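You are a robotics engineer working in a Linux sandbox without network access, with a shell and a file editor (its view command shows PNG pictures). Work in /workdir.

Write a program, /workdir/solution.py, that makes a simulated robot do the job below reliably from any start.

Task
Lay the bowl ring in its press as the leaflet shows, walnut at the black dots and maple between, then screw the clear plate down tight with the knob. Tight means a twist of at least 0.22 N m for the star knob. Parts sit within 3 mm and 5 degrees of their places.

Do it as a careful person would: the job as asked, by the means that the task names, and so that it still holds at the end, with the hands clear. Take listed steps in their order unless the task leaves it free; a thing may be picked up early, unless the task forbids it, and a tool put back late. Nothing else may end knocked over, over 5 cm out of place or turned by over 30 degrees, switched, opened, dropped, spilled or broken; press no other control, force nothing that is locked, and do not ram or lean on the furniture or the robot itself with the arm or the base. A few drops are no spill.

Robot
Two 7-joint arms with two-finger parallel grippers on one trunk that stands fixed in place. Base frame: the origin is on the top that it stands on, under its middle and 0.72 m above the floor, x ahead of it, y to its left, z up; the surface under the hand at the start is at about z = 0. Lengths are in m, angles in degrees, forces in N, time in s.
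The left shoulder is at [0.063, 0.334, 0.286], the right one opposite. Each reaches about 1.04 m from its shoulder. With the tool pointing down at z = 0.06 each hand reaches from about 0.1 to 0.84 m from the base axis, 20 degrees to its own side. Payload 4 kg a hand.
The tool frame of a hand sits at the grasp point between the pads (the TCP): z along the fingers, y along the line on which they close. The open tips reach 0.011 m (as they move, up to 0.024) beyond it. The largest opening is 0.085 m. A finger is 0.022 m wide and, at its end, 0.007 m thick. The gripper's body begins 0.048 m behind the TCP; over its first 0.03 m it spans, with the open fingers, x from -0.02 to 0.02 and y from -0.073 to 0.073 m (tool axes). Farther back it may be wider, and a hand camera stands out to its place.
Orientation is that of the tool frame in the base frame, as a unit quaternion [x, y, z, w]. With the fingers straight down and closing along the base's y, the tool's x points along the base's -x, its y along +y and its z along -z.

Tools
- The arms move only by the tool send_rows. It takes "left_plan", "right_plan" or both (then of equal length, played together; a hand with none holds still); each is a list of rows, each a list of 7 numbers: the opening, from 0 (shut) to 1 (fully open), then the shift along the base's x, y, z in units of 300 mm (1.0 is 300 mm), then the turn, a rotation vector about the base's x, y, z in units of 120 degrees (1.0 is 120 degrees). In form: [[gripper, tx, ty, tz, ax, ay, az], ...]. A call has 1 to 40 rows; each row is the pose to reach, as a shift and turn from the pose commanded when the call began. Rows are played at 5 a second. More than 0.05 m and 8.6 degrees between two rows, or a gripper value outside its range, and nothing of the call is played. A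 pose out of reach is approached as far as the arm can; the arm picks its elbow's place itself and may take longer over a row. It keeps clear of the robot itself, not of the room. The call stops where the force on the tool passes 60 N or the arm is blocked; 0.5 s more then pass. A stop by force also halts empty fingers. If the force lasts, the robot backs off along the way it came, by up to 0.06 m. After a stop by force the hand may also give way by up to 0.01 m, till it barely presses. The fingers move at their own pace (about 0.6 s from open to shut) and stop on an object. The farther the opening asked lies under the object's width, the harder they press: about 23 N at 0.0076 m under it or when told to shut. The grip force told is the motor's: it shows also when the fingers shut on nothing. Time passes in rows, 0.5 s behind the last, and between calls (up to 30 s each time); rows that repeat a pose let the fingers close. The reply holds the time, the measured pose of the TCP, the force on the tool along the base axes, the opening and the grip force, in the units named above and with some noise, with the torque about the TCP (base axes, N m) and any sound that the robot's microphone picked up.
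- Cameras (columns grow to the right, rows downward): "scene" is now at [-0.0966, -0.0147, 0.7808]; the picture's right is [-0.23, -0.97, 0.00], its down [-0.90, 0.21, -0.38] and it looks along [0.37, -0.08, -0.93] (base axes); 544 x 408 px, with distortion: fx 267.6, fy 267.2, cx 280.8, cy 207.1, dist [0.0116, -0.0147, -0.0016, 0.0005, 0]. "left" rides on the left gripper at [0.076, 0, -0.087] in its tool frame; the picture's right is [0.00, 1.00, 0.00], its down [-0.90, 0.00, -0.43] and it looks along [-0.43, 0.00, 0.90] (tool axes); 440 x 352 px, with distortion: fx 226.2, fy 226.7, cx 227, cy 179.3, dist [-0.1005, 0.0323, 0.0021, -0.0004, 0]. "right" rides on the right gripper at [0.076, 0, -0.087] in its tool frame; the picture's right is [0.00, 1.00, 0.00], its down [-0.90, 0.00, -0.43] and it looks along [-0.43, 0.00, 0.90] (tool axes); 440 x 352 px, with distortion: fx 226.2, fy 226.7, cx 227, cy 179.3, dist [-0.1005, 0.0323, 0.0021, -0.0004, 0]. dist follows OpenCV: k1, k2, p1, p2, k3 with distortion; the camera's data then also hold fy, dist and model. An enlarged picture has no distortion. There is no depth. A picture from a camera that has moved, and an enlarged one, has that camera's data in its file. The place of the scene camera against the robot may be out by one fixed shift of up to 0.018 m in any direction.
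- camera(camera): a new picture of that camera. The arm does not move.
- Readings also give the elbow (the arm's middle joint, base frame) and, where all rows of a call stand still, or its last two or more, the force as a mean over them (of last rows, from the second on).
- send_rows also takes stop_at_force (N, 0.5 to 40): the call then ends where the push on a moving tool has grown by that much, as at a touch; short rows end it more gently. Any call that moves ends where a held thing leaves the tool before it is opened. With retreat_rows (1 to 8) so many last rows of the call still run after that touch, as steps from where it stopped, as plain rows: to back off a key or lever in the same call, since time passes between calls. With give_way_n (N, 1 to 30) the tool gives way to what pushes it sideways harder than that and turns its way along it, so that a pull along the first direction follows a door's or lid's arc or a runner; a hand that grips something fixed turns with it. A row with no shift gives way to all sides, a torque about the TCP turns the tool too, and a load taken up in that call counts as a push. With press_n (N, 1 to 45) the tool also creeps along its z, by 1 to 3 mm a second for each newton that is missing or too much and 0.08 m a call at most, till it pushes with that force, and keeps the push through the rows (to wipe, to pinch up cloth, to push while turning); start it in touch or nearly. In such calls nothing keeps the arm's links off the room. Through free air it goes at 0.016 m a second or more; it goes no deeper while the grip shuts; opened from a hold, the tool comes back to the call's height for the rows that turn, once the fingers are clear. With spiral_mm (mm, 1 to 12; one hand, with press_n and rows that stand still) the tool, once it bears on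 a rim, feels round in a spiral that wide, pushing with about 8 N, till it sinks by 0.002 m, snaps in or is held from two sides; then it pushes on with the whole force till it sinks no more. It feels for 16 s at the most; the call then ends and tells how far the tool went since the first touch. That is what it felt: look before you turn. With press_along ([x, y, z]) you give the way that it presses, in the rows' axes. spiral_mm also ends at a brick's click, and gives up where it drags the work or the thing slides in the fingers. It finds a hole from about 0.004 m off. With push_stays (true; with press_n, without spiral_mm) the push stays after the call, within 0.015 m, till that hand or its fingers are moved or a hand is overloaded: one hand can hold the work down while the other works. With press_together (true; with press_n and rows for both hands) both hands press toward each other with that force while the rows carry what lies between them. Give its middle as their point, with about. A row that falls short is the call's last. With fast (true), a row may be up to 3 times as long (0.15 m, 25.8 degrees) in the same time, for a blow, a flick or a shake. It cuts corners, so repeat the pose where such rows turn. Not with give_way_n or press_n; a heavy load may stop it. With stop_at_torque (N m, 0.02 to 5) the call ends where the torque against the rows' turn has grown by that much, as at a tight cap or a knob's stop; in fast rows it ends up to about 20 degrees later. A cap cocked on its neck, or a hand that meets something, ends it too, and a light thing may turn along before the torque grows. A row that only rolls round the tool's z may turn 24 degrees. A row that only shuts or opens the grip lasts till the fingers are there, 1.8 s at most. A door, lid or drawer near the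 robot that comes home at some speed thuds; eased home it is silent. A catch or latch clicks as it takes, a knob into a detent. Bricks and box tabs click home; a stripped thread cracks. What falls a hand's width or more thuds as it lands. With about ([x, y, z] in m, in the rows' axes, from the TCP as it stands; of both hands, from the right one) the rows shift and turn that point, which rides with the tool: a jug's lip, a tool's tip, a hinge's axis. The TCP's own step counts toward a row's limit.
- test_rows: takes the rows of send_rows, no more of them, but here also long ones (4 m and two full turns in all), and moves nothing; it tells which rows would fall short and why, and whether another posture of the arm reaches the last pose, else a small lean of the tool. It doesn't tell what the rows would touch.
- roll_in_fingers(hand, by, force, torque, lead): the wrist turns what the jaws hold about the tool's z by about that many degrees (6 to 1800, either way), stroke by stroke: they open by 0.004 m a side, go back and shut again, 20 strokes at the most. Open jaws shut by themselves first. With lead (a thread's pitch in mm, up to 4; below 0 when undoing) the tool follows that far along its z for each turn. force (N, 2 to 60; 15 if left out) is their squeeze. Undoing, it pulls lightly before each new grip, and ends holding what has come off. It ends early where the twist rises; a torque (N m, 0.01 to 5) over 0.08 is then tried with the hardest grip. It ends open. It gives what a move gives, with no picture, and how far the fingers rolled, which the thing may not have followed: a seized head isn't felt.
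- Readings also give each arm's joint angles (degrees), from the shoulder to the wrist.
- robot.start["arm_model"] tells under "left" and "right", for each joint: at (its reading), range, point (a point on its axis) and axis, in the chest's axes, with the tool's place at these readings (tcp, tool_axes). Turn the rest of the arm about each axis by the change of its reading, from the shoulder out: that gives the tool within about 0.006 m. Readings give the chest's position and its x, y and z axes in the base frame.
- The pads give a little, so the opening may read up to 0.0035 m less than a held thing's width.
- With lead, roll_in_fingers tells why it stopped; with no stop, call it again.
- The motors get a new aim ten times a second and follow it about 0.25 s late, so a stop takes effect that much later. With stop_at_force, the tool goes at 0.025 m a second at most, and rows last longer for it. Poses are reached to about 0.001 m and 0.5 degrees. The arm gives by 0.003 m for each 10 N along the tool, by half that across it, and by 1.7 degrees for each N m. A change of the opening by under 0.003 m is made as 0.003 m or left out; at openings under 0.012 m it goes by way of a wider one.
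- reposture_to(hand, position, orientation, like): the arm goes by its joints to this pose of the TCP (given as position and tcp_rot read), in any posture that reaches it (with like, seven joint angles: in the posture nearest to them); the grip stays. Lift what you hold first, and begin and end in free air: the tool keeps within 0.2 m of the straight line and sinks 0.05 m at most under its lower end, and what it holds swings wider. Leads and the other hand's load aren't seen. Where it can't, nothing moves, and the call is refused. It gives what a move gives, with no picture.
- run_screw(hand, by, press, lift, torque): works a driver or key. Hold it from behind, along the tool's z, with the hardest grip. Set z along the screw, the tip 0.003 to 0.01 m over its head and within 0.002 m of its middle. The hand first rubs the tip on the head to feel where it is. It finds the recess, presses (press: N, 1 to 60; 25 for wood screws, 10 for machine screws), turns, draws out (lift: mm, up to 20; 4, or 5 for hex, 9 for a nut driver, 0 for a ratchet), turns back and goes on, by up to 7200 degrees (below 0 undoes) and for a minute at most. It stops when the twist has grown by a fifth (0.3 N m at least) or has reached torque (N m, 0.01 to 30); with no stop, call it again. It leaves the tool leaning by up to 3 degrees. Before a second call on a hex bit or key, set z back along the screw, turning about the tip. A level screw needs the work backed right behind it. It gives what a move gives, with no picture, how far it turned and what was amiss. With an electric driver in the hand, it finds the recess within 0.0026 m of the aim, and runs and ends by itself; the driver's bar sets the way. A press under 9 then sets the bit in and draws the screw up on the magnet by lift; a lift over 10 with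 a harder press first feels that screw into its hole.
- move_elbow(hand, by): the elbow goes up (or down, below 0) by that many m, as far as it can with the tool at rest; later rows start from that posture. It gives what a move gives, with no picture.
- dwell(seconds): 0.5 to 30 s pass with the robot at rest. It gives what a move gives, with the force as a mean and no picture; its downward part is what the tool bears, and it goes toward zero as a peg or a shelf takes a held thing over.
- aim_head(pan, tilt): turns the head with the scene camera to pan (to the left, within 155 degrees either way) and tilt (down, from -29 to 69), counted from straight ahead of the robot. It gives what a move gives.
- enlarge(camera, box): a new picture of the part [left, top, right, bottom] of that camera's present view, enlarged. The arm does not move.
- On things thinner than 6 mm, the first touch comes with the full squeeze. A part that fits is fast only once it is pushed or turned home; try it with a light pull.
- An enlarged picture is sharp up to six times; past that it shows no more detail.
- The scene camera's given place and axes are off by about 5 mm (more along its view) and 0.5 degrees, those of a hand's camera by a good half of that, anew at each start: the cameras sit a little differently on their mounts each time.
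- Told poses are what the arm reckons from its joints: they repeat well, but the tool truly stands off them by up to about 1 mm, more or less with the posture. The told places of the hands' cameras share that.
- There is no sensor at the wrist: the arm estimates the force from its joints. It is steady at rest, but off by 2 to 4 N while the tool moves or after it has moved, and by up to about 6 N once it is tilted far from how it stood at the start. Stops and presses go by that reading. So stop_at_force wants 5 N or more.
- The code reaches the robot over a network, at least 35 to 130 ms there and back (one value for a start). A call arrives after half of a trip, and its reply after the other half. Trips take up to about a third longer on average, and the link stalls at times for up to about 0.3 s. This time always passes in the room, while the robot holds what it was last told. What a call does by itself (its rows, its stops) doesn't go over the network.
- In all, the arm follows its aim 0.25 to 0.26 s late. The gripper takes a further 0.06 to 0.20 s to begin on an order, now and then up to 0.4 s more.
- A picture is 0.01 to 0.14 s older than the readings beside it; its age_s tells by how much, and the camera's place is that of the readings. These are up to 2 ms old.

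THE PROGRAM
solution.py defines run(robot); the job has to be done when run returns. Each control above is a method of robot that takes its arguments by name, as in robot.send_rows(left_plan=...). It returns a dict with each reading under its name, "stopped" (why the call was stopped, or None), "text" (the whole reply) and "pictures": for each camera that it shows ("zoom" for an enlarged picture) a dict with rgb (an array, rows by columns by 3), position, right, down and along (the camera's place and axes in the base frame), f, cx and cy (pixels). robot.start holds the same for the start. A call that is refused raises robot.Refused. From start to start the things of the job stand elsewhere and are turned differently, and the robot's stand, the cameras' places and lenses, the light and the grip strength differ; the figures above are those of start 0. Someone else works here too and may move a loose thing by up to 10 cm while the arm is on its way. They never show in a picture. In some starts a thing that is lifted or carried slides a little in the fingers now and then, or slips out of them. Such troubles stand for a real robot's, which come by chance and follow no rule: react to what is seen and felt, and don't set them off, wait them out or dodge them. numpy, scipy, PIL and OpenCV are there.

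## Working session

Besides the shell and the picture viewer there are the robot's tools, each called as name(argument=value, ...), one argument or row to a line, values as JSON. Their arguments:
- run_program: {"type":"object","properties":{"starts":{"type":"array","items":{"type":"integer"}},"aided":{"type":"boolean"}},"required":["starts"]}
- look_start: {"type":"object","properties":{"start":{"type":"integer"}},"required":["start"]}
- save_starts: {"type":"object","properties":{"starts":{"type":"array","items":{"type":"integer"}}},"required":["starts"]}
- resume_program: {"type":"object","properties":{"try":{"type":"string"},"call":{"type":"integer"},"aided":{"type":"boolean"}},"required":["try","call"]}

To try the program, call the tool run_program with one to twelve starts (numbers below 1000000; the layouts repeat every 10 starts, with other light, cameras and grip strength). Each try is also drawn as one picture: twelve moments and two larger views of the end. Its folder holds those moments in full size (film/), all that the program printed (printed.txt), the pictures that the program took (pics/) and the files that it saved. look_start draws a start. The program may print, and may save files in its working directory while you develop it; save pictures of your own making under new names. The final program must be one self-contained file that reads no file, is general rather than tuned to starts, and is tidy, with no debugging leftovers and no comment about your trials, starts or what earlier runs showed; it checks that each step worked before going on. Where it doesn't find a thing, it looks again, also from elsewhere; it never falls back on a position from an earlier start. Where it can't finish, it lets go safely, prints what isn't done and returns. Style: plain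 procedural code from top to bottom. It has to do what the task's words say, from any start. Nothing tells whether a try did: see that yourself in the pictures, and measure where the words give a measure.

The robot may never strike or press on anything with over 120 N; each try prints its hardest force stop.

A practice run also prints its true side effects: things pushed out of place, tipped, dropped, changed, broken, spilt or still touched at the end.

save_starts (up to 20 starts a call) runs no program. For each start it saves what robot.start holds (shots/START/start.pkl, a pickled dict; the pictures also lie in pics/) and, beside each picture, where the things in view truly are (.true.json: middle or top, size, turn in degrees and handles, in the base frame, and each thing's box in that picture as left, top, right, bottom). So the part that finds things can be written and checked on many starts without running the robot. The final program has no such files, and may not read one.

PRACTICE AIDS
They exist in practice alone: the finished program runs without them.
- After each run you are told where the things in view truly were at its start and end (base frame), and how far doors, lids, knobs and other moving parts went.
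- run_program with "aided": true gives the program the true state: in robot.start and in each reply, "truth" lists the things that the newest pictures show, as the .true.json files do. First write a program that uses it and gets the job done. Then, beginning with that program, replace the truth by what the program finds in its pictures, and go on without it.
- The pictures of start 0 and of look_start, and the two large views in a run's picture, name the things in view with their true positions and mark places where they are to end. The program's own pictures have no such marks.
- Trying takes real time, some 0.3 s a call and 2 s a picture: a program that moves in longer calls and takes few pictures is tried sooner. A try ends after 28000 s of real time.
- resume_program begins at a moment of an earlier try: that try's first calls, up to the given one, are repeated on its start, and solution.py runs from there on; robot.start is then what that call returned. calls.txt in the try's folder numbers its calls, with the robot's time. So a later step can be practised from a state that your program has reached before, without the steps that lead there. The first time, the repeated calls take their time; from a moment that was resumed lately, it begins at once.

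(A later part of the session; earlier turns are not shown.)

run_program(
  starts=[10,12,4],
)

```text
start 10: the program ran to its end; ended at 1046 s after 435 calls; force stops 0; side effects: none; picture: runs/030_start10/film.png
truly, at the start (base frame, m): walnut segment middle [0.196, -0.292, 0.011], turned 161.0 degrees; walnut segment middle [0.061, -0.243, 0.011], turned 77.0 degrees; maple segment middle [0.131, 0.01, 0.011], turned 30.0 degrees; walnut segment middle [0.208, -0.005, 0.011], turned 155.0 degrees; maple segment middle [0.36, -0.16, 0.011], turned -85.0 degrees; walnut segment middle [0.313, -0.268, 0.011], turned 72.0 degrees; maple segment middle [0.283, 0.102, 0.011], turned -153.0 degrees; press plate middle [0.197, 0.231, 0.014], turned -89.0 degrees; long maple strip middle [0.46, -0.65, 0.011], turned 18.0 degrees; bowl ring leaflet middle [0.528, -0.143, 0.133], turned -102.0 degrees
truly, at the end (base frame, m): walnut segment middle [0.26, -0.15, 0.029], turned -90.0 degrees; maple segment middle [0.246, -0.186, 0.029], turned -135.0 degrees; walnut segment middle [0.209, -0.1, 0.029], turned 0.0 degrees; maple segment middle [0.174, -0.116, 0.029], turned 45.0 degrees; walnut segment middle [0.21, -0.201, 0.029], turned 0.0 degrees; maple segment middle [0.245, -0.115, 0.029], turned -45.0 degrees; walnut segment middle [0.16, -0.151, 0.029], turned 90.0 degrees; maple segment middle [0.175, -0.186, 0.029], turned 135.0 degrees; press plate middle [0.21, -0.151, 0.054], turned -125.0 degrees; star knob middle [0.21, -0.15, 0.08], turned -42.0 degrees
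d_ 855.2s l [0.2095, -0.1497, 0.1244] [-0.1, 2.4, -1.2] 0.0635 0.0 [39, 54, -64, 88, 51, 70, 97]
   #415 repos 858.5s l [0.2247, -0.2625, 0.1381] [-0.4, 2.4, -2.7] 0.0635 0.1 [63, 52, -26, 60, 21, 71, 46]
   #416 repos 868.7s l [0.2089, -0.1512, 0.1254] [-0.9, 1.5, -1.5] 0.0635 0.1 [74, 36, 2, 89, -1, 53, -141]
   #417 enlarge 
   gap knob [ 0.0004 -0.0001  0.0048] 12.1 0.69
   #418 send_ 870.5s l [0.2092, -0.1503, 0.1049] [-0.1, 1.6, -0.3] 0.0635 0.1 [74, 38, 2, 91, -1, 50, -141]
   #419 roll_ 936.8s l [0.2098, -0.1503, 0.1023] [-0.3, 1.1, -0.7] 0.0635 0.0 [41, 52, -56, 90, 48, 63, 129] fingers rolled: 1030.0 strokes: 6 [-0.13, 0.16, 0.01]
   #420 roll_ 1006.4s l [0.2103, -0.1502, 0.0999] [-0.6, 1.8, -2.0] 0.0635 0.0 [45, 48, -46, 90, 39, 58, 101] fingers rolled: 722.0 strokes: 6 stopped: the twist at the wrist rose to the torque asked for [-0.22, 0.05, 0.1]
   #421 send_ 1007.3s l [0.21, -0.1498, 0.1255] [-0.1, 0.8, -3.6] 0.0635 0.0 [45, 46, -48, 89, 37, 61, 103]
   #422 send_ 1008.5s l [0.21, -0.1501, 0.1249] [-0.2, 0.8, -3.5] 0.0635 0.0 [45, 46, -48, 89, 37, 61, 103]
   #423 repos 1015.5s l [0.2842, -0.1104, 0.1441] [0.0, 0.6, -2.0] 0.0635 0.1 [50, 36, -19, 90, 13, 56, -19]
   #424 repos 1022.3s l [0.2094, -0.1503, 0.1243] [-1.2, -0.2, -1.1] 0.0635 0.1 [74, 36, 2, 90, -1, 52, -141]
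   #425 enlarge 
   gap knob [ 0.0002 -0.0001 -0.0012] 37.0 0.7
   #426 send_ 1024.3s l [0.2096, -0.1506, 0.099] [-0.8, 0.9, -0.5] 0.0635 0.1 [73, 38, 1, 91, 0, 49, -141]
   #427 send_ 1025.5s l [0.2093, -0.1504, 0.0987] [-0.5, 1.0, -1.1] 0.0635 0.1 [71, 39, -2, 91, 1, 49, -131]
   #428 send_ 1026.8s l [0.2095, -0.1508, 0.1] [0.7, 1.3, 0.5] 0.0425 26.1 [71, 38, -2, 91, 1, 49, -131]
   #429 send_ 1029.3s l [0.2089, -0.1505, 0.0995] [-1.7, 2.3, -1.2] 0.0428 26.0 [65, 39, -11, 91, 9, 50, -99]
   twist 0.6399999999999999
   #430 send_ 1030.7s l [0.2094, -0.1509, 0.0987] [-0.7, 1.0, -1.2] 0.0635 0.0 [65, 39, -12, 91, 10, 50, -99]
   #431 send_ 1031.7s l [0.209, -0.1506, 0.1247] [0.2, 1.5, -3.1] 0.0635 0.1 [64, 37, -12, 89, 9, 53, -98]
   #432 enlarge 
   gap knob [-0.0001  0.0002 -0.0012] 18.9 0.7
The ring is laid and the plate is screwed down tight.
   #433 repos 1035.1s l [0.2618, 0.0587, 0.1523] [0.4, -0.6, -2.3] 0.0635 0.0 [14, 25, -52, 118, 27, 48, -83]
   #434 repos 1040.7s l [0.258, 0.5057, 0.2738] [-0.3, 0.2, -0.5] 0.0635 0.1 [-94, -3, -49, 115, -2, 67, -81]
   #435 repos 1045.6s l [0.0598, 0.6922, 0.2678] [0.8, 1.2, -1.2] 0.0635 0.1 [-88, 10, 1, 103, 0, 67, 0]
real 1017

start 12: the program ran to its end; ended at 843 s after 329 calls; force stops 0; side effects: none; picture: runs/030_start12/film.png
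truly, at the start (base frame, m): walnut segment middle [0.483, 0.088, 0.011], turned -104.0 degrees; walnut segment middle [0.1, -0.238, 0.011], turned 102.0 degrees; maple segment middle [0.271, 0.056, 0.011], turned -138.0 degrees; walnut segment middle [0.107, -0.156, 0.011], turned 178.0 degrees; maple segment middle [0.413, -0.322, 0.011], turned 45.0 degrees; walnut segment middle [0.388, -0.225, 0.011], turned -17.0 degrees; maple segment middle [0.423, 0.006, 0.011], turned -104.0 degrees; press plate middle [0.239, 0.202, 0.014], turned -95.0 degrees; star knob middle [0.178, -0.378, 0.012], turned -98.0 degrees; bowl ring leaflet middle [0.564, -0.321, 0.133], turned -90.0 degrees; long maple strip middle [0.51, -0.7, 0.011], turned 18.0 degrees
truly, at the end (base frame, m): walnut segment middle [0.26, -0.251, 0.029], turned 180.0 degrees; maple segment middle [0.296, -0.236, 0.029], turned -135.0 degrees; walnut segment middle [0.21, -0.2, 0.029], turned 90.0 degrees; maple segment middle [0.225, -0.164, 0.029], turned 45.0 degrees; walnut segment middle [0.26, -0.149, 0.029], turned 0.0 degrees; maple segment middle [0.295, -0.165, 0.029], turned -45.0 degrees; walnut segment middle [0.31, -0.2, 0.029], turned -90.0 degrees; maple segment middle [0.225, -0.236, 0.029], turned 135.0 degrees; press plate middle [0.26, -0.2, 0.054], turned -145.0 degrees; star knob middle [0.26, -0.2, 0.08], turned -128.0 degrees
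 l [0.2589, -0.1997, 0.1254] [-0.4, -0.9, 0.8] 0.0636 0.0 [42, 58, -59, 74, 49, 74, 108]
   #309 repos 650.6s l [0.3475, -0.1127, 0.2005] [0.1, -1.1, 0.6] 0.0636 0.1 [50, 35, -10, 78, 6, 67, -26]
   #310 repos 656.9s l [0.2593, -0.1998, 0.125] [0.5, -1.1, 1.7] 0.0636 0.2 [69, 43, 1, 75, -1, 60, -138]
   #311 enlarge 
   gap knob [-0.0006  0.0002  0.005 ] -1.1 0.68
   #312 send_ 658.7s l [0.2589, -0.1999, 0.105] [0.3, -2.2, 3.7] 0.0636 0.2 [70, 45, 1, 76, -1, 57, -138]
   #313 roll_ 725.3s l [0.2591, -0.2004, 0.1026] [0.5, -1.9, 1.3] 0.062 0.0 [45, 56, -51, 75, 45, 68, 139] fingers rolled: 1030.0 strokes: 6 [0.19, 0.16, -0.05]
   #314 roll_ 787.6s l [0.2592, -0.2002, 0.1004] [0.8, -1.5, 2.1] 0.0624 0.0 [44, 57, -54, 75, 47, 69, 158] fingers rolled: 740.0 strokes: 5 [0.23, 0.12, 0.12]
   #315 roll_ 809.4s l [0.2592, -0.2004, 0.1] [-0.9, -0.4, 0.0] 0.0612 0.0 [61, 47, -14, 76, 12, 58, 8] fingers rolled: 1.0 strokes: 2 stopped: the twist at the wrist rose to the torque asked for [0.12, -0.03, -0.01]
   #316 send_ 810.4s l [0.2591, -0.2003, 0.1251] [0.5, -1.7, 0.3] 0.0644 0.0 [61, 45, -15, 74, 12, 61, 9]
   #317 send_ 811.5s l [0.2592, -0.2005, 0.125] [-0.3, -2.1, 0.7] 0.0644 0.1 [61, 45, -15, 74, 12, 61, 9]
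   #318 repos 819.7s l [0.2592, -0.1998, 0.1255] [2.1, 0.3, 1.9] 0.0644 0.1 [70, 43, 1, 75, -1, 60, -138]
   #319 enlarge 
   gap knob [-0.0005  0.0002 -0.001 ] 17.5 0.68
   #320 send_ 821.8s l [0.2592, -0.1999, 0.0989] [-0.8, -0.6, 1.2] 0.0644 0.1 [70, 45, 1, 76, -1, 57, -137]
   #321 send_ 823.0s l [0.2589, -0.1999, 0.0991] [-0.2, -1.4, 1.0] 0.0644 0.0 [68, 45, -1, 76, 0, 57, -127]
   #322 send_ 824.5s l [0.2594, -0.2001, 0.0996] [1.4, -2.3, 1.9] 0.0424 40.7 [68, 45, -1, 76, 0, 57, -128]
   #323 send_ 827.1s l [0.2602, -0.2002, 0.0993] [1.0, -2.8, 1.7] 0.0428 41.1 [63, 46, -11, 76, 10, 57, -96]
   twist 1.0
   #324 send_ 828.7s l [0.2593, -0.1999, 0.0993] [-0.2, -1.0, 1.6] 0.0636 0.1 [62, 46, -12, 76, 10, 57, -94]
   #325 send_ 829.7s l [0.2592, -0.2, 0.1256] [0.6, -0.6, 1.6] 0.0631 0.0 [62, 44, -12, 75, 10, 61, -94]
   #326 enlarge 
   gap knob [-0.0003  0.0008 -0.0006] -8.0 0.68
The ring is laid and the plate is screwed down tight.
   #327 repos 833.4s l [0.2073, 0.1649, 0.2691] [1.1, -0.2, 1.4] 0.0631 0.1 [53, -9, 4, 122, 0, 67, -47]
   #328 repos 840.2s l [0.2206, 0.6038, 0.1727] [-1.0, -0.8, 1.4] 0.0636 0.0 [-82, 14, -27, 120, 9, 47, -28]
   #329 repos 842.5s l [0.0598, 0.6928, 0.2685] [0.5, -1.1, 0.2] 0.0631 0.1 [-88, 10, 2, 102, 0, 67, 1]
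real 812

start 4: the program ran to its end; ended at 974 s after 394 calls; force stops 0; side effects: none; picture: runs/030_start4/film.png
truly, at the start (base frame, m): walnut segment middle [0.249, 0.021, 0.011], turned 83.0 degrees; maple segment middle [0.032, 0.238, 0.011], turned 94.0 degrees; walnut segment middle [0.358, 0.141, 0.011], turned -116.0 degrees; walnut segment middle [0.194, 0.371, 0.011], turned 156.0 degrees; maple segment middle [0.206, -0.058, 0.011], turned -150.0 degrees; walnut segment middle [0.317, -0.208, 0.011], turned -96.0 degrees; maple segment middle [0.298, 0.357, 0.011], turned 119.0 degrees; press plate middle [0.318, 0.475, 0.014], turned -89.0 degrees; star knob middle [0.344, 0.035, 0.012], turned 123.0 degrees; bowl ring leaflet middle [0.528, 0.162, 0.133], turned -81.0 degrees; long walnut strip middle [0.47, 0.65, 0.011], turned -22.0 degrees
truly, at the end (base frame, m): walnut segment middle [0.26, 0.151, 0.029], turned -90.0 degrees; maple segment middle [0.245, 0.186, 0.029], turned -45.0 degrees; walnut segment middle [0.211, 0.2, 0.029], turned 0.0 degrees; maple segment middle [0.246, 0.116, 0.029], turned -135.0 degrees; walnut segment middle [0.211, 0.1, 0.029], turned 180.0 degrees; maple segment middle [0.176, 0.186, 0.029], turned 45.0 degrees; walnut segment middle [0.16, 0.15, 0.029], turned 90.0 degrees; maple segment middle [0.176, 0.114, 0.029], turned 135.0 degrees; press plate middle [0.21, 0.15, 0.054], turned -152.0 degrees; star knob middle [0.21, 0.15, 0.079], turned 38.0 degrees
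[0.2103, 0.1489, 0.1251] [0.0, 1.3, -0.8] 0.0635 0.0 [106, 48, 60, 92, -44, 66, -105]
   #374 repos 787.2s r [0.3501, 0.1391, 0.1451] [0.9, 0.9, -1.5] 0.0635 0.1 [70, 41, 22, 78, -16, 63, 76]
   #375 repos 790.9s r [0.2112, 0.1499, 0.1246] [-1.0, 1.8, 2.0] 0.0635 0.0 [71, 36, -1, 90, 1, 53, 136]
   #376 enlarge 
   gap knob [-0.0001  0.0002  0.0053] 5.3 0.69
   #377 send_ 792.8s r [0.2113, 0.1495, 0.1055] [-0.2, 0.3, 0.8] 0.0635 0.1 [71, 38, -2, 91, 1, 50, 135]
   #378 roll_ 857.3s r [0.2098, 0.15, 0.1031] [-0.4, 1.2, -0.7] 0.0635 0.0 [80, 38, 12, 91, -10, 51, -74] fingers rolled: 940.0 strokes: 6 [-0.23, -0.12, -0.12]
   #379 roll_ 919.6s r [0.2104, 0.1503, 0.1011] [-1.6, -1.2, 1.0] 0.0635 0.0 [94, 42, 35, 92, -29, 54, -168] fingers rolled: 830.0 strokes: 6 [0.25, -0.22, 0.0]
   #380 roll_ 942.8s r [0.2101, 0.1501, 0.1009] [0.3, -1.1, -0.4] 0.0632 0.1 [59, 40, -21, 91, 17, 51, 5] fingers rolled: 27.0 strokes: 2 stopped: the twist at the wrist rose to the torque asked for [0.03, 0.06, 0.06]
   #381 send_ 943.8s r [0.2104, 0.1495, 0.1258] [-0.2, -0.1, -0.2] 0.0632 0.0 [58, 38, -22, 89, 16, 54, 6]
   #382 send_ 945.0s r [0.2103, 0.1496, 0.1255] [-0.2, -0.1, -0.3] 0.0632 0.2 [58, 38, -22, 89, 16, 54, 6]
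   #383 repos 952.3s r [0.2111, 0.1496, 0.1244] [-1.5, -0.4, -0.2] 0.0632 0.1 [71, 36, -1, 90, 1, 53, 136]
   #384 enlarge 
   gap knob [-0.0001  0.0002 -0.001 ] 8.8 0.7
   #385 send_ 954.4s r [0.2115, 0.1496, 0.0989] [-0.9, -0.9, -0.5] 0.0632 0.1 [71, 39, -1, 91, 1, 49, 136]
   #386 send_ 955.6s r [0.2113, 0.1501, 0.0999] [-1.4, -1.4, 0.2] 0.0632 0.1 [72, 38, 0, 91, 0, 49, 126]
   #387 send_ 957.2s r [0.2117, 0.1503, 0.0998] [-1.6, 0.8, 0.2] 0.0425 25.7 [72, 38, 0, 91, 0, 49, 126]
   #388 send_ 959.8s r [0.2116, 0.1494, 0.0995] [-0.8, -2.0, -0.5] 0.0428 25.8 [79, 39, 11, 91, -9, 50, 94]
   twist 0.6900000000000001
   #389 send_ 961.3s r [0.2115, 0.1497, 0.0996] [-0.8, 0.0, -0.2] 0.0635 0.1 [79, 39, 11, 91, -9, 50, 93]
   #390 send_ 962.3s r [0.2122, 0.1504, 0.1249] [-0.8, -1.5, -2.5] 0.0635 0.0 [80, 37, 13, 90, -9, 53, 93]
   #391 enlarge 
   gap knob [ 0.0001  0.0001 -0.0011] 39.2 0.7
The ring is laid and the plate is screwed down tight.
   #392 repos 966.6s r [0.413, 0.0439, 0.2622] [-1.8, -0.8, -1.5] 0.0635 0.0 [50, 29, 6, 74, -3, 75, 34]
   #393 repos 970.2s r [0.1937, -0.3749, 0.2928] [-0.1, 0.9, 0.2] 0.0635 0.0 [-13, -23, 3, 126, 1, 77, 6]
   #394 repos 974.3s r [0.0598, -0.6926, 0.2677] [0.3, -0.6, -0.6] 0.0635 0.2 [-87, 10, 3, 103, 0, 67, 1]
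real 967
```

```bash
cd /workdir; ls; ls src w; wc -l src/*.py; cat w/pr.sh; w/pr.sh 030_start10
```

```text
__pycache__
pics
runs
shots
solution.py
src
start0
w
src:
a_head.py
b_arm.py
c_move.py
d_see.py
dev.py
e_parts.py
f_scan.py
f_survey.py
g_fetch.py
h_lay.py
i_clamp.py
j_main.py
x0.py
x1.py
x2.py
x3.py
x4.py
x5.py
x6.py
x7.py
x8.py
x9.py

w:
a.png
body.py
build.sh
ed.py
geo.pkl
geo.py
geo2.py
geo3.py
ih.py
kin.py
lib.py
lp.py
m0.png
m1.png
m2.png
mont.py
mvs.py
pr.sh
scans
scans.py
sol.py
sol_old.py
t1.py
t10.py
t11.py
t12.pkl
t12.py
t13.py
t14.py
t15.py
t16.py
t17.py
t18.py
t19.py
t2.py
t20.py
t21.py
t22.py
t23.pkl
t23.py
t24.py
t25.py
t26.py
t3.py
t4.py
t5.py
t6.py
t7.py
t8.py
t9.py
  109 src/a_head.py
  161 src/b_arm.py
   85 src/c_move.py
  194 src/d_see.py
   44 src/dev.py
  265 src/e_parts.py
  155 src/f_scan.py
  146 src/f_survey.py
  280 src/g_fetch.py
   69 src/h_lay.py
  116 src/i_clamp.py
   78 src/j_main.py
    0 src/x0.py
   28 src/x1.py
   36 src/x2.py
   26 src/x3.py
   14 src/x4.py
   26 src/x5.py
   22 src/x6.py
   15 src/x7.py
   16 src/x8.py
   24 src/x9.py
 1909 total
#!/bin/bash
# summary of a run's printout
grep -vE '^   #|^   (fence|first|look scene)' runs/$1/printed.txt | sed -E 's/np.float64//g; s/array//g; s/, \[\(.*$//' | cut -c1-170
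calibrated 4 [0.20947, -0.15085, 0.14078, -0.00262, -0.00136, -0.00146, -0.0004, -0.00204, -0.00039] 0.74
grasp walnut left 0 [-0.4  -0.92  0.  ] 0.028 True 0.0 2.1
   look left maple [0.133 0.01 ] None
   look left walnut [ 0.205 -0.006] ('walnut', ([ 0.2072, -0.0058,  0.011 ]), (-204.9), ([0., 0., 1.]), (0.74)
Mishap: stopped (left hand): the held thing left the tool; the commanded pose is now the measured one.
   slot 0 0.023 0.67 [0.76 0.26 0.37]
   slot 1 0.02 0.77 [0.74 0.26 0.28]
   slot 2 0.049 0.48 [ 0.89  0.43 -0.48]
   slot 3 0.049 0.34 [0.72 0.27 0.2 ]
   slot 4 0.019 0.79 [0.75 0.26 0.33]
   slot 5 0.021 0.73 [0.76 0.27 0.24]
   slot 6 0.021 0.81 [0.77 0.27 0.36]
   slot 7 0.022 0.72 [0.71 0.25 0.47]
stray maple [ 0.198 -0.103  0.034] [ 0.38 -0.84 -0.39] 24.7
grasp walnut left 0 [-0.92 -0.4  -0.02] 0.052 False 0.0 9.8
Mishap: the walnut was not between the fingers.
   slot 0 0.024 0.72 [0.76 0.26 0.36]
   slot 1 0.021 0.48 [0.77 0.27 0.06]
   slot 2 0.049 0.44 [ 0.8   0.42 -0.42]
   slot 3 0.02 0.57 [0.73 0.26 0.31]
   slot 4 0.02 0.79 [0.75 0.26 0.33]
   slot 5 0.022 0.74 [0.76 0.27 0.24]
   slot 6 0.02 0.76 [0.77 0.27 0.35]
   slot 7 0.022 0.74 [0.71 0.25 0.46]
stray maple [ 0.212 -0.105  0.034] [-0.31  0.94  0.15] 16.0
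grasp walnut left 0 [-0.31  0.94  0.15] 0.022 False 0.0 7.3
   set aside at [0.23  0.02  0.018] [ 0.59 -0.03  0.81]
Mishap: stopped (left hand): the held thing left the tool; the commanded pose is now the measured one.
   slot 0 0.023 0.69 [0.76 0.26 0.35]
   slot 1 0.021 0.73 [0.74 0.25 0.31]
   slot 2 0.019 0.84 [0.72 0.25 0.38]
   slot 3 0.019 0.91 [0.74 0.26 0.39]
   slot 4 0.019 0.76 [0.75 0.26 0.33]
   slot 5 0.022 0.72 [0.76 0.27 0.23]
   slot 6 0.021 0.77 [0.77 0.27 0.35]
   slot 7 0.022 0.74 [0.71 0.25 0.46]
stray maple [ 0.309 -0.26   0.01 ] [ 0.01  0.02 -1.  ] 8.0
grasp walnut left 0 [-0.68 -0.73 -0.02] 0.052 False 0.0 9.7
   set aside at [ 0.37  -0.02   0.012] [0.02 0.02 1.  ]
Mishap: the walnut lay astray on the press.
   slot 0 0.023 0.71 [0.76 0.26 0.35]
   slot 1 0.021 0.78 [0.74 0.25 0.31]
   slot 2 0.019 0.81 [0.72 0.25 0.37]
   slot 3 0.019 0.9 [0.74 0.26 0.38]
   slot 4 0.02 0.8 [0.75 0.26 0.32]
   slot 5 0.022 0.73 [0.76 0.27 0.23]
   slot 6 0.021 0.78 [0.77 0.27 0.34]
   slot 7 0.022 0.72 [0.71 0.25 0.45]
stray maple [ 0.15  -0.071  0.056] [-0.24  0.97 -0.  ] -18.5
grasp walnut left 0 [-0.32 -0.95  0.  ] 0.028 True 0.0 3.5
   look left knob [ 0.147 -0.389] None
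   look left walnut [ 0.195 -0.293] ('walnut', ([ 0.1955, -0.2926,  0.011 ]), (-198.9), ([0., 0., 1.]), (0.73)
   depth 0.0069
grasp walnut left 0 [ 0.96 -0.29 -0.  ] 0.028 True 0.0 1.2
Mishap: the walnut is no longer there.
grasp walnut left 39 [-0.97  0.22  0.  ] 0.028 False 0.0 11.9
   look left walnut [ 0.06  -0.244] ('walnut', ([ 0.0605, -0.2435,  0.011 ]), (76.6), ([0., 0., 1.]), (0.73)
   set aside at [0.25  0.02  0.011] [-0.  0.  1.]
grasp walnut left 0 [ 0.06  1.   -0.  ] 0.028 True 0.0 0.8
   look left walnut [0.25  0.021] ('walnut', ([0.2501, 0.0204, 0.011 ]), (-2.9), ([0., 0., 1.]), (0.72)
   look left maple [0.283 0.101] None
   depth 0.007
grasp walnut left 0 [ 0.73 -0.68  0.02] 0.028 True 0.0 2.0
   look left walnut [ 0.378 -0.022] ('walnut', ([ 0.3787, -0.0224,  0.011 ]), (72.7), ([0., 0., 1.]), (0.7)
   depth 0.007
grasp walnut right 0 [0.34 0.94 0.  ] 0.022 False 0.0 8.3
   look right walnut [-0.029  0.167] ('walnut', ([-0.0257,  0.1661,  0.014 ]), (-20.0), ([-1.,  0.,  0.]), (0.7)
   set aside at [0.23  0.02  0.017] [-0.57 -0.    0.82]
grasp walnut left 0 [-0.85  0.52  0.  ] 0.028 True 0.0 1.9
   look left maple [0.138 0.01 ] None
   look left walnut [0.237 0.014] ('walnut', ([0.2373, 0.0128, 0.011 ]), (57.1), ([0., 0., 1.]), (0.74)
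   look left maple [0.279 0.094] None
   depth 0.0072
grasp maple left 0 [-1.   -0.09 -0.  ] 0.028 True 0.0 1.1
   look left maple [ 0.361 -0.161] ('maple', ([ 0.3592, -0.1612,  0.011 ]), (-85.2), ([0., 0., 1.]), (0.75)
   depth 0.0075
grasp maple left 0 [ 0.5  -0.86 -0.  ] 0.028 True 0.0 2.3
   look left maple [0.131 0.01 ] ('maple', ([0.1306, 0.0092, 0.011 ]), (30.0), ([0., 0., 1.]), (0.77), [])
   depth 0.0075
grasp maple left 0 [ 0.46 -0.89  0.  ] 0.028 True 0.0 1.0
   look left maple [0.284 0.1  ] ('maple', ([0.2828, 0.1011, 0.011 ]), (-152.7), ([0., 0., 1.]), (0.75)
   depth 0.0072
   look right knob [ 0.144 -0.403] ('knob', ([ 0.1453, -0.4047,  0.0165]), (-40.3), ([0., 0., 1.]), (0.8)
   look right maple [ 0.213 -0.507] ('maple', ([ 0.2138, -0.507 ,  0.011 ]), (78.9), ([0., 0., 1.]), (0.74), [])
grasp maple right 13 [ 0.98 -0.19 -0.  ] 0.028 False 0.0 8.9
   look right knob [ 0.145 -0.419] None
   look right maple [ 0.215 -0.508] ('maple', ([ 0.2159, -0.5079,  0.011 ]), (78.0), ([0., 0., 1.]), (0.77), [])
   set aside at [ 0.25  -0.32   0.011] [-0. -0.  1.]
grasp maple left 0 [ 0.31 -0.95 -0.  ] 0.028 True 0.0 1.4
   look left maple [ 0.249 -0.322] ('maple', ([ 0.2482, -0.3209,  0.011 ]), (-162.0), ([0., 0., 1.]), (0.74)
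   depth 0.0073
   slot 0 0.04 0.46 [ 0.79  0.42 -0.4 ]
   slot 1 0.04 0.94 [0.62 0.23 0.43]
   slot 2 0.04 0.78 [ 0.65  0.36 -0.33]
   slot 3 0.04 0.96 [0.56 0.22 0.56]
   slot 4 0.04 0.79 [ 0.67  0.38 -0.27]
   slot 5 0.039 0.91 [0.63 0.24 0.39]
   slot 6 0.04 0.63 [ 0.73  0.41 -0.23]
   slot 7 0.04 0.97 [0.62 0.24 0.53]
grasp plate right 0 [ 0.89 -0.45 -0.  ] 0.036 False 0.0 7.5
   look right plate [0.197 0.227] ('plate', ([0.1984, 0.2296, 0.019 ]), (-98.0), ([0., 0., 1.]), (0.76)
   set aside at [0.23  0.08  0.019] [0. 0. 1.]
grasp plate left 0 [-0.8 -0.6 -0. ] 0.036 True 0.0 0.5
   look left plate [0.229 0.083] ('plate', ([0.2303, 0.0802, 0.019 ]), (-84.1), ([0., 0., 1.]), (0.77)
   plate at -0.0006
   gap plate [-0.0002  0.     -0.0014] 2.3 0.64
grasp knob left 39 [-0.57  0.82  0.  ] 0.043 False 0.0 10.4
   look left knob [ 0.144 -0.405] ('knob', ([ 0.145 , -0.4041,  0.0165]), (-41.1), ([0., 0., 1.]), (0.64)
   set aside at [ 0.23  -0.32   0.017] [0. 0. 1.]
grasp knob left 0 [ 0.83  0.56 -0.  ] 0.043 True 0.0 0.3
   look left knob [ 0.231 -0.321] ('knob', ([ 0.2293, -0.3195,  0.0165]), (-40.8), ([0., 0., 1.]), (0.8)
   knob at 0.0052
   gap knob [ 0.0004 -0.0001  0.0048] 12.1 0.69
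   gap knob [ 0.0002 -0.0001 -0.0012] 37.0 0.7
   twist 0.6399999999999999
   gap knob [-0.0001  0.0002 -0.0012] 18.9 0.7
The ring is laid and the plate is screwed down tight.
real 1017
```

```bash
cd /workdir; cat src/a_head.py src/b_arm.py src/c_move.py
```

```text
"""Lay the segmented bowl ring in its press and screw the clear plate down.

Lengths are in metres, angles in degrees, forces in newtons. A pose is a pair
of a position and a rotation matrix in the base frame.
"""
from collections import Counter
from itertools import combinations, product
from types import SimpleNamespace

import cv2
import numpy as np
from scipy.ndimage import gaussian_filter
from scipy.optimize import least_squares
from scipy.sparse.csgraph import dijkstra
from scipy.spatial.transform import Rotation

# The robot.
SIDE = {"left": 1, "right": -1}
OTHER = {"left": "right", "right": "left"}
SHOULDER = {hand: np.array([0.06, 0.33 * side, 0.2858]) for hand, side in SIDE.items()}
UPPER_ARM, FOREARM, WRIST_TO_TCP = 0.4208, 0.3144, 0.3095
JOINT_LOW = np.array([-165, -118, -165, 14, -165, -110, -165])
JOINT_HIGH = np.array([165, 118, 165, 141, 165, 110, 165])
PARKED = np.array([-90, 10, 0, 103, 0, 67, 0.0])
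FULL_OPENING, SHUT = 0.085, 0.013
FINGER_TIP, FINGER_PLAY = 0.024, 0.0065
# Balls (x, y, z, radius) that cover the hand, in its tool frame, and the trunk.
HAND_BALLS = np.array(
    [[0, 0, z, 0.047] for z in (-0.26, -0.21, -0.16)]
    + [[0, 0, -0.11, 0.043], [0.076, 0, -0.095, 0.028], [-0.05, 0, -0.11, 0.033]]
    + [[0.055, y, -0.165, 0.033] for y in (-0.022, 0.022)]
    + [[0, y, -0.075, 0.032] for y in (-0.042, 0.042)]
    + [[0, y, -0.015, 0.022] for y in (-0.022, 0.022)]
    + [[0, y, 0.012, 0.014] for y in (-0.02, 0.02)])
TRUNK_BALLS = np.array(
    [[0, 0, 0.015, 0.053], [0.045, 0, 0.065, 0.037], [-0.045, 0, 0.09, 0.04],
     [-0.09, 0, 0.11, 0.048], [-0.13, 0, 0.85, 0.13]]
    + [[0.042 - 0.26 * z, 0, z, 0.028] for z in np.arange(0.1, 0.76, 0.04)])

# The bench.
BENCH_HALF_WIDTH = 0.58
LEAFLET_HALF_WIDTH, LEAFLET_HEIGHT, LEAFLET_DEPTH, LEAFLET_LEAN = 0.21, 0.265, 0.195, 28.7
SHELF_DEPTH, SHELF_UNDERSIDE = 0.155, 0.55
# The least heights at which the tool travels and at which a held part is carried.
HOVER, CARRY = 0.125, 0.098
PITCHES = (0, 13, 26, 39, 52)
# Thresholds on the tints, against the blue top, of wood and brass and of red plastic.
WARM, RED = 0.44, 0.25

# The press.
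BOARD_HALF, BOARD_TOP, FENCE_TOP, ROD_TOP = 0.095, 0.018, 0.025, 0.074
DOT_CIRCLE, DOT_RADIUS, SLOT_CIRCLE = 0.072, 0.0044, 0.04975
RING_TOP, PLATE_TOP, BOSS_TOP = 0.04, 0.05, 0.068
# How far outside its slot a segment is first put down.
OVER_FENCE = 0.005
SCAN_HALF, SCAN_HEIGHT = 0.125, 0.1
STRAY_EVIDENCE = {"maple": 0, "plate": 0, "knob": 0}
KNOB_WIDTH, THREAD_PITCH_MM = 0.043, 1.25
# In N m: the twist that counts as tight, and the one to screw the knob to.
TIGHT, TIGHTEN_TO = 0.22, 0.35
WOODS, LIGHT_KINDS = ("walnut", "maple"), ("maple", "plate")
CLUTTER_CELL, BENCH_CELL = 0.002, 0.005
MISHAPS_PER_STEP = 15
OFF = np.zeros(3)


class Trouble(Exception):
    """A step did not work."""


class NoWay(Trouble):
    """An arm could not begin a move."""


# ---------------------------------------------------------------- geometry

def turn(axes, angles):
    return Rotation.from_euler(axes, angles, degrees=True).as_matrix()


def level(heading):
    """Horizontal unit vector."""
    return np.array([np.cos(np.radians(heading)), np.sin(np.radians(heading)), 0.0])


def heading_of(vector):
    return np.degrees(np.arctan2(vector[1], vector[0]))


def wrap(angle, period=360):
    return (angle + period / 2) % period - period / 2


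def up(height):
    return np.array([0.0, 0.0, height])


def apart(one, other):
    """Distance as seen from above."""
    return np.linalg.norm((one - other)[..., :2], axis=-1)


def tool_axes(closing, pitch=0):
    """Fingers that close along a direction and point down, or lean so that the camera rises."""
    down = closing[2] * closing - up(1)
    down /= np.linalg.norm(down)
    return np.c_[np.cross(closing, down), closing, down] @ turn("Y", pitch)


# ---------------------------------------------------------------- arm planning

def arm_chain(hand, joints):
    """Elbow, wrist, TCP and tool axes for each row of joint angles."""
    q = np.atleast_2d(joints) * np.array([-1, 0, 1, 0, 1, 0, 1]) * SIDE[hand]
    q[:, 1::2] = np.atleast_2d(joints)[:, 1::2]
    q[:, 6] += 180
    axes = turn("ZY", q[:, :2])
    elbow = SHOULDER[hand] + UPPER_ARM * axes[:, :, 2]
    axes = axes @ turn("ZY", q[:, 2:4])
    wrist = elbow + FOREARM * axes[:, :, 2]
    axes = axes @ turn("ZYZ", q[:, 4:])
    return elbow, wrist, wrist + WRIST_TO_TCP * axes[:, :, 2], axes


def solve_arm(hand, position, axes, swivel):
    """Joint angles for a tool pose, the elbow swung aside by swivel; None out of reach."""
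    reach = position - WRIST_TO_TCP * axes[:, 2] - SHOULDER[hand]
    length = np.linalg.norm(reach)
    if not 0.24 < length < UPPER_ARM + FOREARM:
        return None
    line = reach / length
    over = up(1) - line[2] * line
    over /= np.linalg.norm(over)
    out = level(swivel)[0] * over + level(swivel)[1] * np.cross(over, line)
    part = (UPPER_ARM ** 2 - FOREARM ** 2 + length ** 2) / (2 * length)
    upper = part * line + np.sqrt(UPPER_ARM ** 2 - part ** 2) * out
    frame, q = np.eye(3), []
    for link, near in ((upper, heading_of(reach)), (reach - upper, 0), (axes[:, 2], 0)):
        link = frame.T @ link
        twist, bend = heading_of(link), heading_of([link[2], np.hypot(link[0], link[1])])
        if abs(wrap(twist - near)) > 90:
            twist, bend = wrap(twist + 180), -bend
        q += [twist, bend]
        frame = frame @ turn("ZY", [twist, bend])
    q = np.array(q + [heading_of(-frame.T @ axes[:, 0])])
    q[::2] *= SIDE[hand] * np.array([-1, 1, 1, 1])
    return q if np.all((q > JOINT_LOW) & (q < JOINT_HIGH)) else None


def column_balls(hand):
    return np.array([[*SHOULDER[hand][:2], z, 0.05 if z < 0.25 else 0.065]
                     for z in np.linspace(0.03, 0.286, 8)])


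def arm_balls(hand, joints, tool_balls):
    """Centres and radii of balls that cover the moving links; the hand's come last."""
    elbow, wrist, tcp, axes = arm_chain(hand, joints)
    links = [SHOULDER[hand] + t * (elbow - SHOULDER[hand]) for t in np.linspace(0.2, 1, 7)]
    links += [elbow + t * (wrist - elbow) for t in np.linspace(0.2, 1, 5)]
    tool = tcp[:, None] + np.einsum("nij,kj->nki", axes, tool_balls[:, :3])
    radii = [0.052] * 6 + [0.065] + [0.047] * 4 + [0.056] + list(tool_balls[:, 3])
    return np.concatenate([np.stack(links, 1), tool], 1), np.array(radii)


def ball_gap(centres, radii, balls):
    gaps = np.linalg.norm(centres[:, :, None] - balls[:, :3], axis=3) - balls[:, 3]
    return (gaps.min(2) - radii).min(1)


def clearance(job, hand, joints, other_joints=None):
    """Least distance of the arm from the room and the rest of the robot, for each posture."""
    tool_balls = np.vstack([HAND_BALLS, job.load])
    centres, radii = arm_balls(hand, joints, tool_balls)
    other = OTHER[hand]
    if other_joints is None:
        other_joints = job.reading[other + "_joint angles"]
    theirs, their_radii = arm_balls(other, other_joints, HAND_BALLS)
    robot = np.vstack([TRUNK_BALLS, column_balls(other), np.c_[theirs[0], their_radii]])
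    rod = np.array([[*job.press[:2], ROD_TOP - 0.005, 0.005], [*job.press[:2], PLATE_TOP, 0.02]])
    tool = np.arange(len(radii) - len(tool_balls), len(radii))
    body = tool[tool_balls[:, 2] < -0.05]
    floor = np.where(np.abs(centres - job.press)[..., :2].max(2) < BOARD_HALF + 0.01, RING_TOP, 0)
    gaps = [ball_gap(centres, radii, robot),
            ball_gap(centres[:, tool], radii[tool], column_balls(hand)),
            ball_gap(centres[:, body], radii[body] - 0.012, rod[:1 + job.plate_on]),
            (centres[..., 2] - radii - floor)[:, body].min(1)]
    z = centres[..., 2]
    to_wall = (job.wall.middle - centres) @ job.wall.normal
    room = np.minimum(to_wall, np.maximum(to_wall - SHELF_DEPTH, SHELF_UNDERSIDE - z))
    offset = centres - job.leaflet.middle
    behind = offset @ job.leaflet.normal
    aside = np.abs(offset @ np.cross(up(1), job.leaflet.normal))
    face = z * level(LEAFLET_LEAN)[1] - behind * level(LEAFLET_LEAN)[0]
    leaflet = np.max([face, z - LEAFLET_HEIGHT, aside - job.leaflet.half_width,
                      behind - LEAFLET_DEPTH], axis=0)
    gaps.append((np.minimum(room, leaflet) - radii).min(1))
    return np.min(gaps, axis=0)


def best_posture(job, hand, positions, axes):
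    """A near posture, elbow high and clear, that serves for all positions: angles and cost."""
    best = (None, np.inf)
    for swivel in (0, -12, 12, -25, 25, -40, 40, -55, 55):
        cost = abs(swivel) / 25
        if cost >= best[1]:
            break
        joints = [solve_arm(hand, position, axes, swivel) for position in np.atleast_2d(positions)]
        if all(q is not None for q in joints) and np.ptp(joints, axis=0).max() < 45:
            gap = clearance(job, hand, np.array(joints), PARKED).min()
            cost += 150 * max(0, 0.025 - gap)
            cost += np.abs(joints[0] - job.reading[hand + "_joint angles"]).max() / 300
            if gap > 0.004 and cost < best[1]:
                best = (joints[0], cost)
    return best


def leg_is_clear(job, hand, start, end, margin, floor):
    """Whether the straight way between two postures, joint by joint, is free."""
    steps = np.linspace(0, 1, 3 + int(np.abs(end - start).max() / 2.5))[:, None]
    joints = start + steps * (end - start)
    _, _, tcp, axes = arm_chain(hand, joints)
    load = tcp[:, 2:] + axes[:, 2] @ job.load[:, :3].T - job.load[:, 3]
    bow = np.linalg.norm(tcp - tcp[0] - steps * (tcp[-1] - tcp[0]), axis=1).max()
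    lowest = max(floor, min(tcp[0, 2], tcp[-1, 2]) - 0.035)
    if bow > 0.13 or tcp[:, 2].min() < lowest or np.any(load < 0.04):
        return False
    gaps = clearance(job, hand, joints)
    away = np.minimum(steps, 1 - steps)[:, 0] * np.abs(end - start).max()
    return bool(np.all(gaps >= np.minimum(0.015, margin + away * 0.0005)))


def plan_route(job, hand, goal, roundabout):
    """Postures that lead from the present one to the goal, found on a random road map."""
    nodes = [np.array(job.reading[hand + "_joint angles"], float), goal]
    ends = arm_chain(hand, np.array(nodes))[2]
    margin = min(0.015, clearance(job, hand, np.array(nodes)).min() - 0.004)
    floor = min(HOVER + 0.012, ends[:, 2].min()) - 0.01
    checked = {(0, 1): False} if roundabout else {}
    for count in (2, 30, 70, 140):
        while len(nodes) < count:
            share = job.random.choice([0, 1, job.random.random()])
            position = ends[0] + share * (ends[1] - ends[0]) + job.random.normal(0, 0.1, 3)
            position[2] = job.random.uniform(HOVER + 0.012, 0.3)
            axes = tool_axes(level(heading_of(position - SHOULDER[hand]) - 90))
            q = solve_arm(hand, position, axes, job.random.normal(0, 22))
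            if q is not None:
                q[6] = nodes[0][6] + job.random.random() * (goal[6] - nodes[0][6])
                if clearance(job, hand, q)[0] > 0.02:
                    nodes.append(q)
        steps = np.abs(np.array(nodes)[:, None] - np.array(nodes))
        costs = steps.max(2) + 0.2 * steps.sum(2) + 15
        while True:
            for (i, j), clear in checked.items():
                if not clear:
                    costs[i, j] = costs[j, i] = 0
            before = dijkstra(costs, indices=1, return_predecessors=True)[1]
            if before[0] < 0:
                break
            path = [0]
            while path[-1] != 1:
                path.append(int(before[path[-1]]))
            legs = list(zip(path, path[1:]))
            for i, j in legs:
                if (i, j) not in checked:
                    checked[i, j] = leg_is_clear(job, hand, nodes[i], nodes[j], margin, floor)
            if all(checked[leg] for leg in legs):
                return [nodes[i] for i in path[1:]]
    raise NoWay(f"the {hand} arm has no clear way")


# ---------------------------------------------------------------- moving

def tool_pose(job, hand):
    return (np.array(job.reading[hand + "_position"]),
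            Rotation.from_quat(job.reading[hand + "_tcp_rot"]).as_matrix())


def command(job, hand, control, aim=None, **arguments):
    """Call a control that moves a hand; keep the readings and the pose that it now aims at."""
    if control != "send_rows":
        arguments["hand"] = hand
    try:
        reply = getattr(job.robot, control)(**arguments)
    except job.robot.Refused as refusal:
        raise NoWay(f"the {hand} arm refused: {refusal}")
    job.reading.update(reply)
    stopped = reply["stopped"]
    job.aim[hand] = tool_pose(job, hand) if aim is None or stopped else aim
    guarded = any(key.startswith(("stop_at", "press_n", "torque")) for key in arguments)
    if stopped and ("left the tool" in stopped or not guarded):
        raise Trouble(stopped)
    return reply


def travel(job, hand, goal):
    """Go through free air to a posture; where the arm refuses a way, look for another."""
    if goal is None:
        raise Trouble(f"the {hand} arm cannot reach there")
    for attempt in range(5):
        try:
            for q in plan_route(job, hand, goal, roundabout=attempt > 0):
                (position,), (axes,) = arm_chain(hand, q)[2:]
                command(job, hand, "reposture_to", (position, axes), position=position.tolist(),
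                        orientation=Rotation.from_matrix(axes).as_quat().tolist(), like=q.tolist())
            return
        except NoWay:
            continue
    raise Trouble(f"the {hand} arm has no clear way")


def play(job, hand, shifts, twists, aim=None, **options):
    """Play rows of shifts and turns from the commanded pose."""
    opening = np.full(len(shifts), job.opening[hand] / FULL_OPENING)
    options[hand + "_plan"] = np.c_[opening, shifts / 0.3, twists / 120].tolist()
    return command(job, hand, "send_rows", aim, **options)


def move(job, hand, position, axes=None, rest=0, **options):
    """Move the tool in a straight line."""
    start, start_axes = job.aim[hand]
    axes = start_axes if axes is None else axes
    shift = position - start
    twist = Rotation.from_matrix(axes @ start_axes.T).as_rotvec(degrees=True)
    count = int(max(np.linalg.norm(shift) / 0.02, np.linalg.norm(twist) / 6) + 1)
    shares = np.minimum(np.arange(1, count + rest + 1) / count, 1)[:, None]
    reply = play(job, hand, shares * shift, shares * twist, (position, axes), **options)
    if reply["stopped"]:
        share = (job.aim[hand][0] - start) @ shift / (shift @ shift)
        job.aim[hand] = (start + share * shift, axes)
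    return reply


def set_opening(job, hand, width):
    job.opening[hand] = width
    move(job, hand, job.aim[hand][0], rest=2)
    return job.reading[hand + "_width"]


def park(job, hand):
    """Swing an arm out to its side, away from the work."""
    if np.abs(job.reading[hand + "_joint angles"] - PARKED).max() > 10:
        travel(job, hand, PARKED)


def posture_over(job, hand, point, height, pitches=(0, 20, 40), headings=range(0, 360, 30)):
    """A near and easy posture with the tool aimed at a point from that far above, or None."""
    best = (None, np.inf)
    for pitch, heading in product(pitches, headings):
        if pitch / 8 < best[1]:
            axes = tool_axes(level(heading), pitch)
            q, cost = best_posture(job, hand, point - height * axes[:, 2], axes)
            best = min(best, (q, cost + pitch / 8), key=lambda option: option[1])
    return best[0]
```

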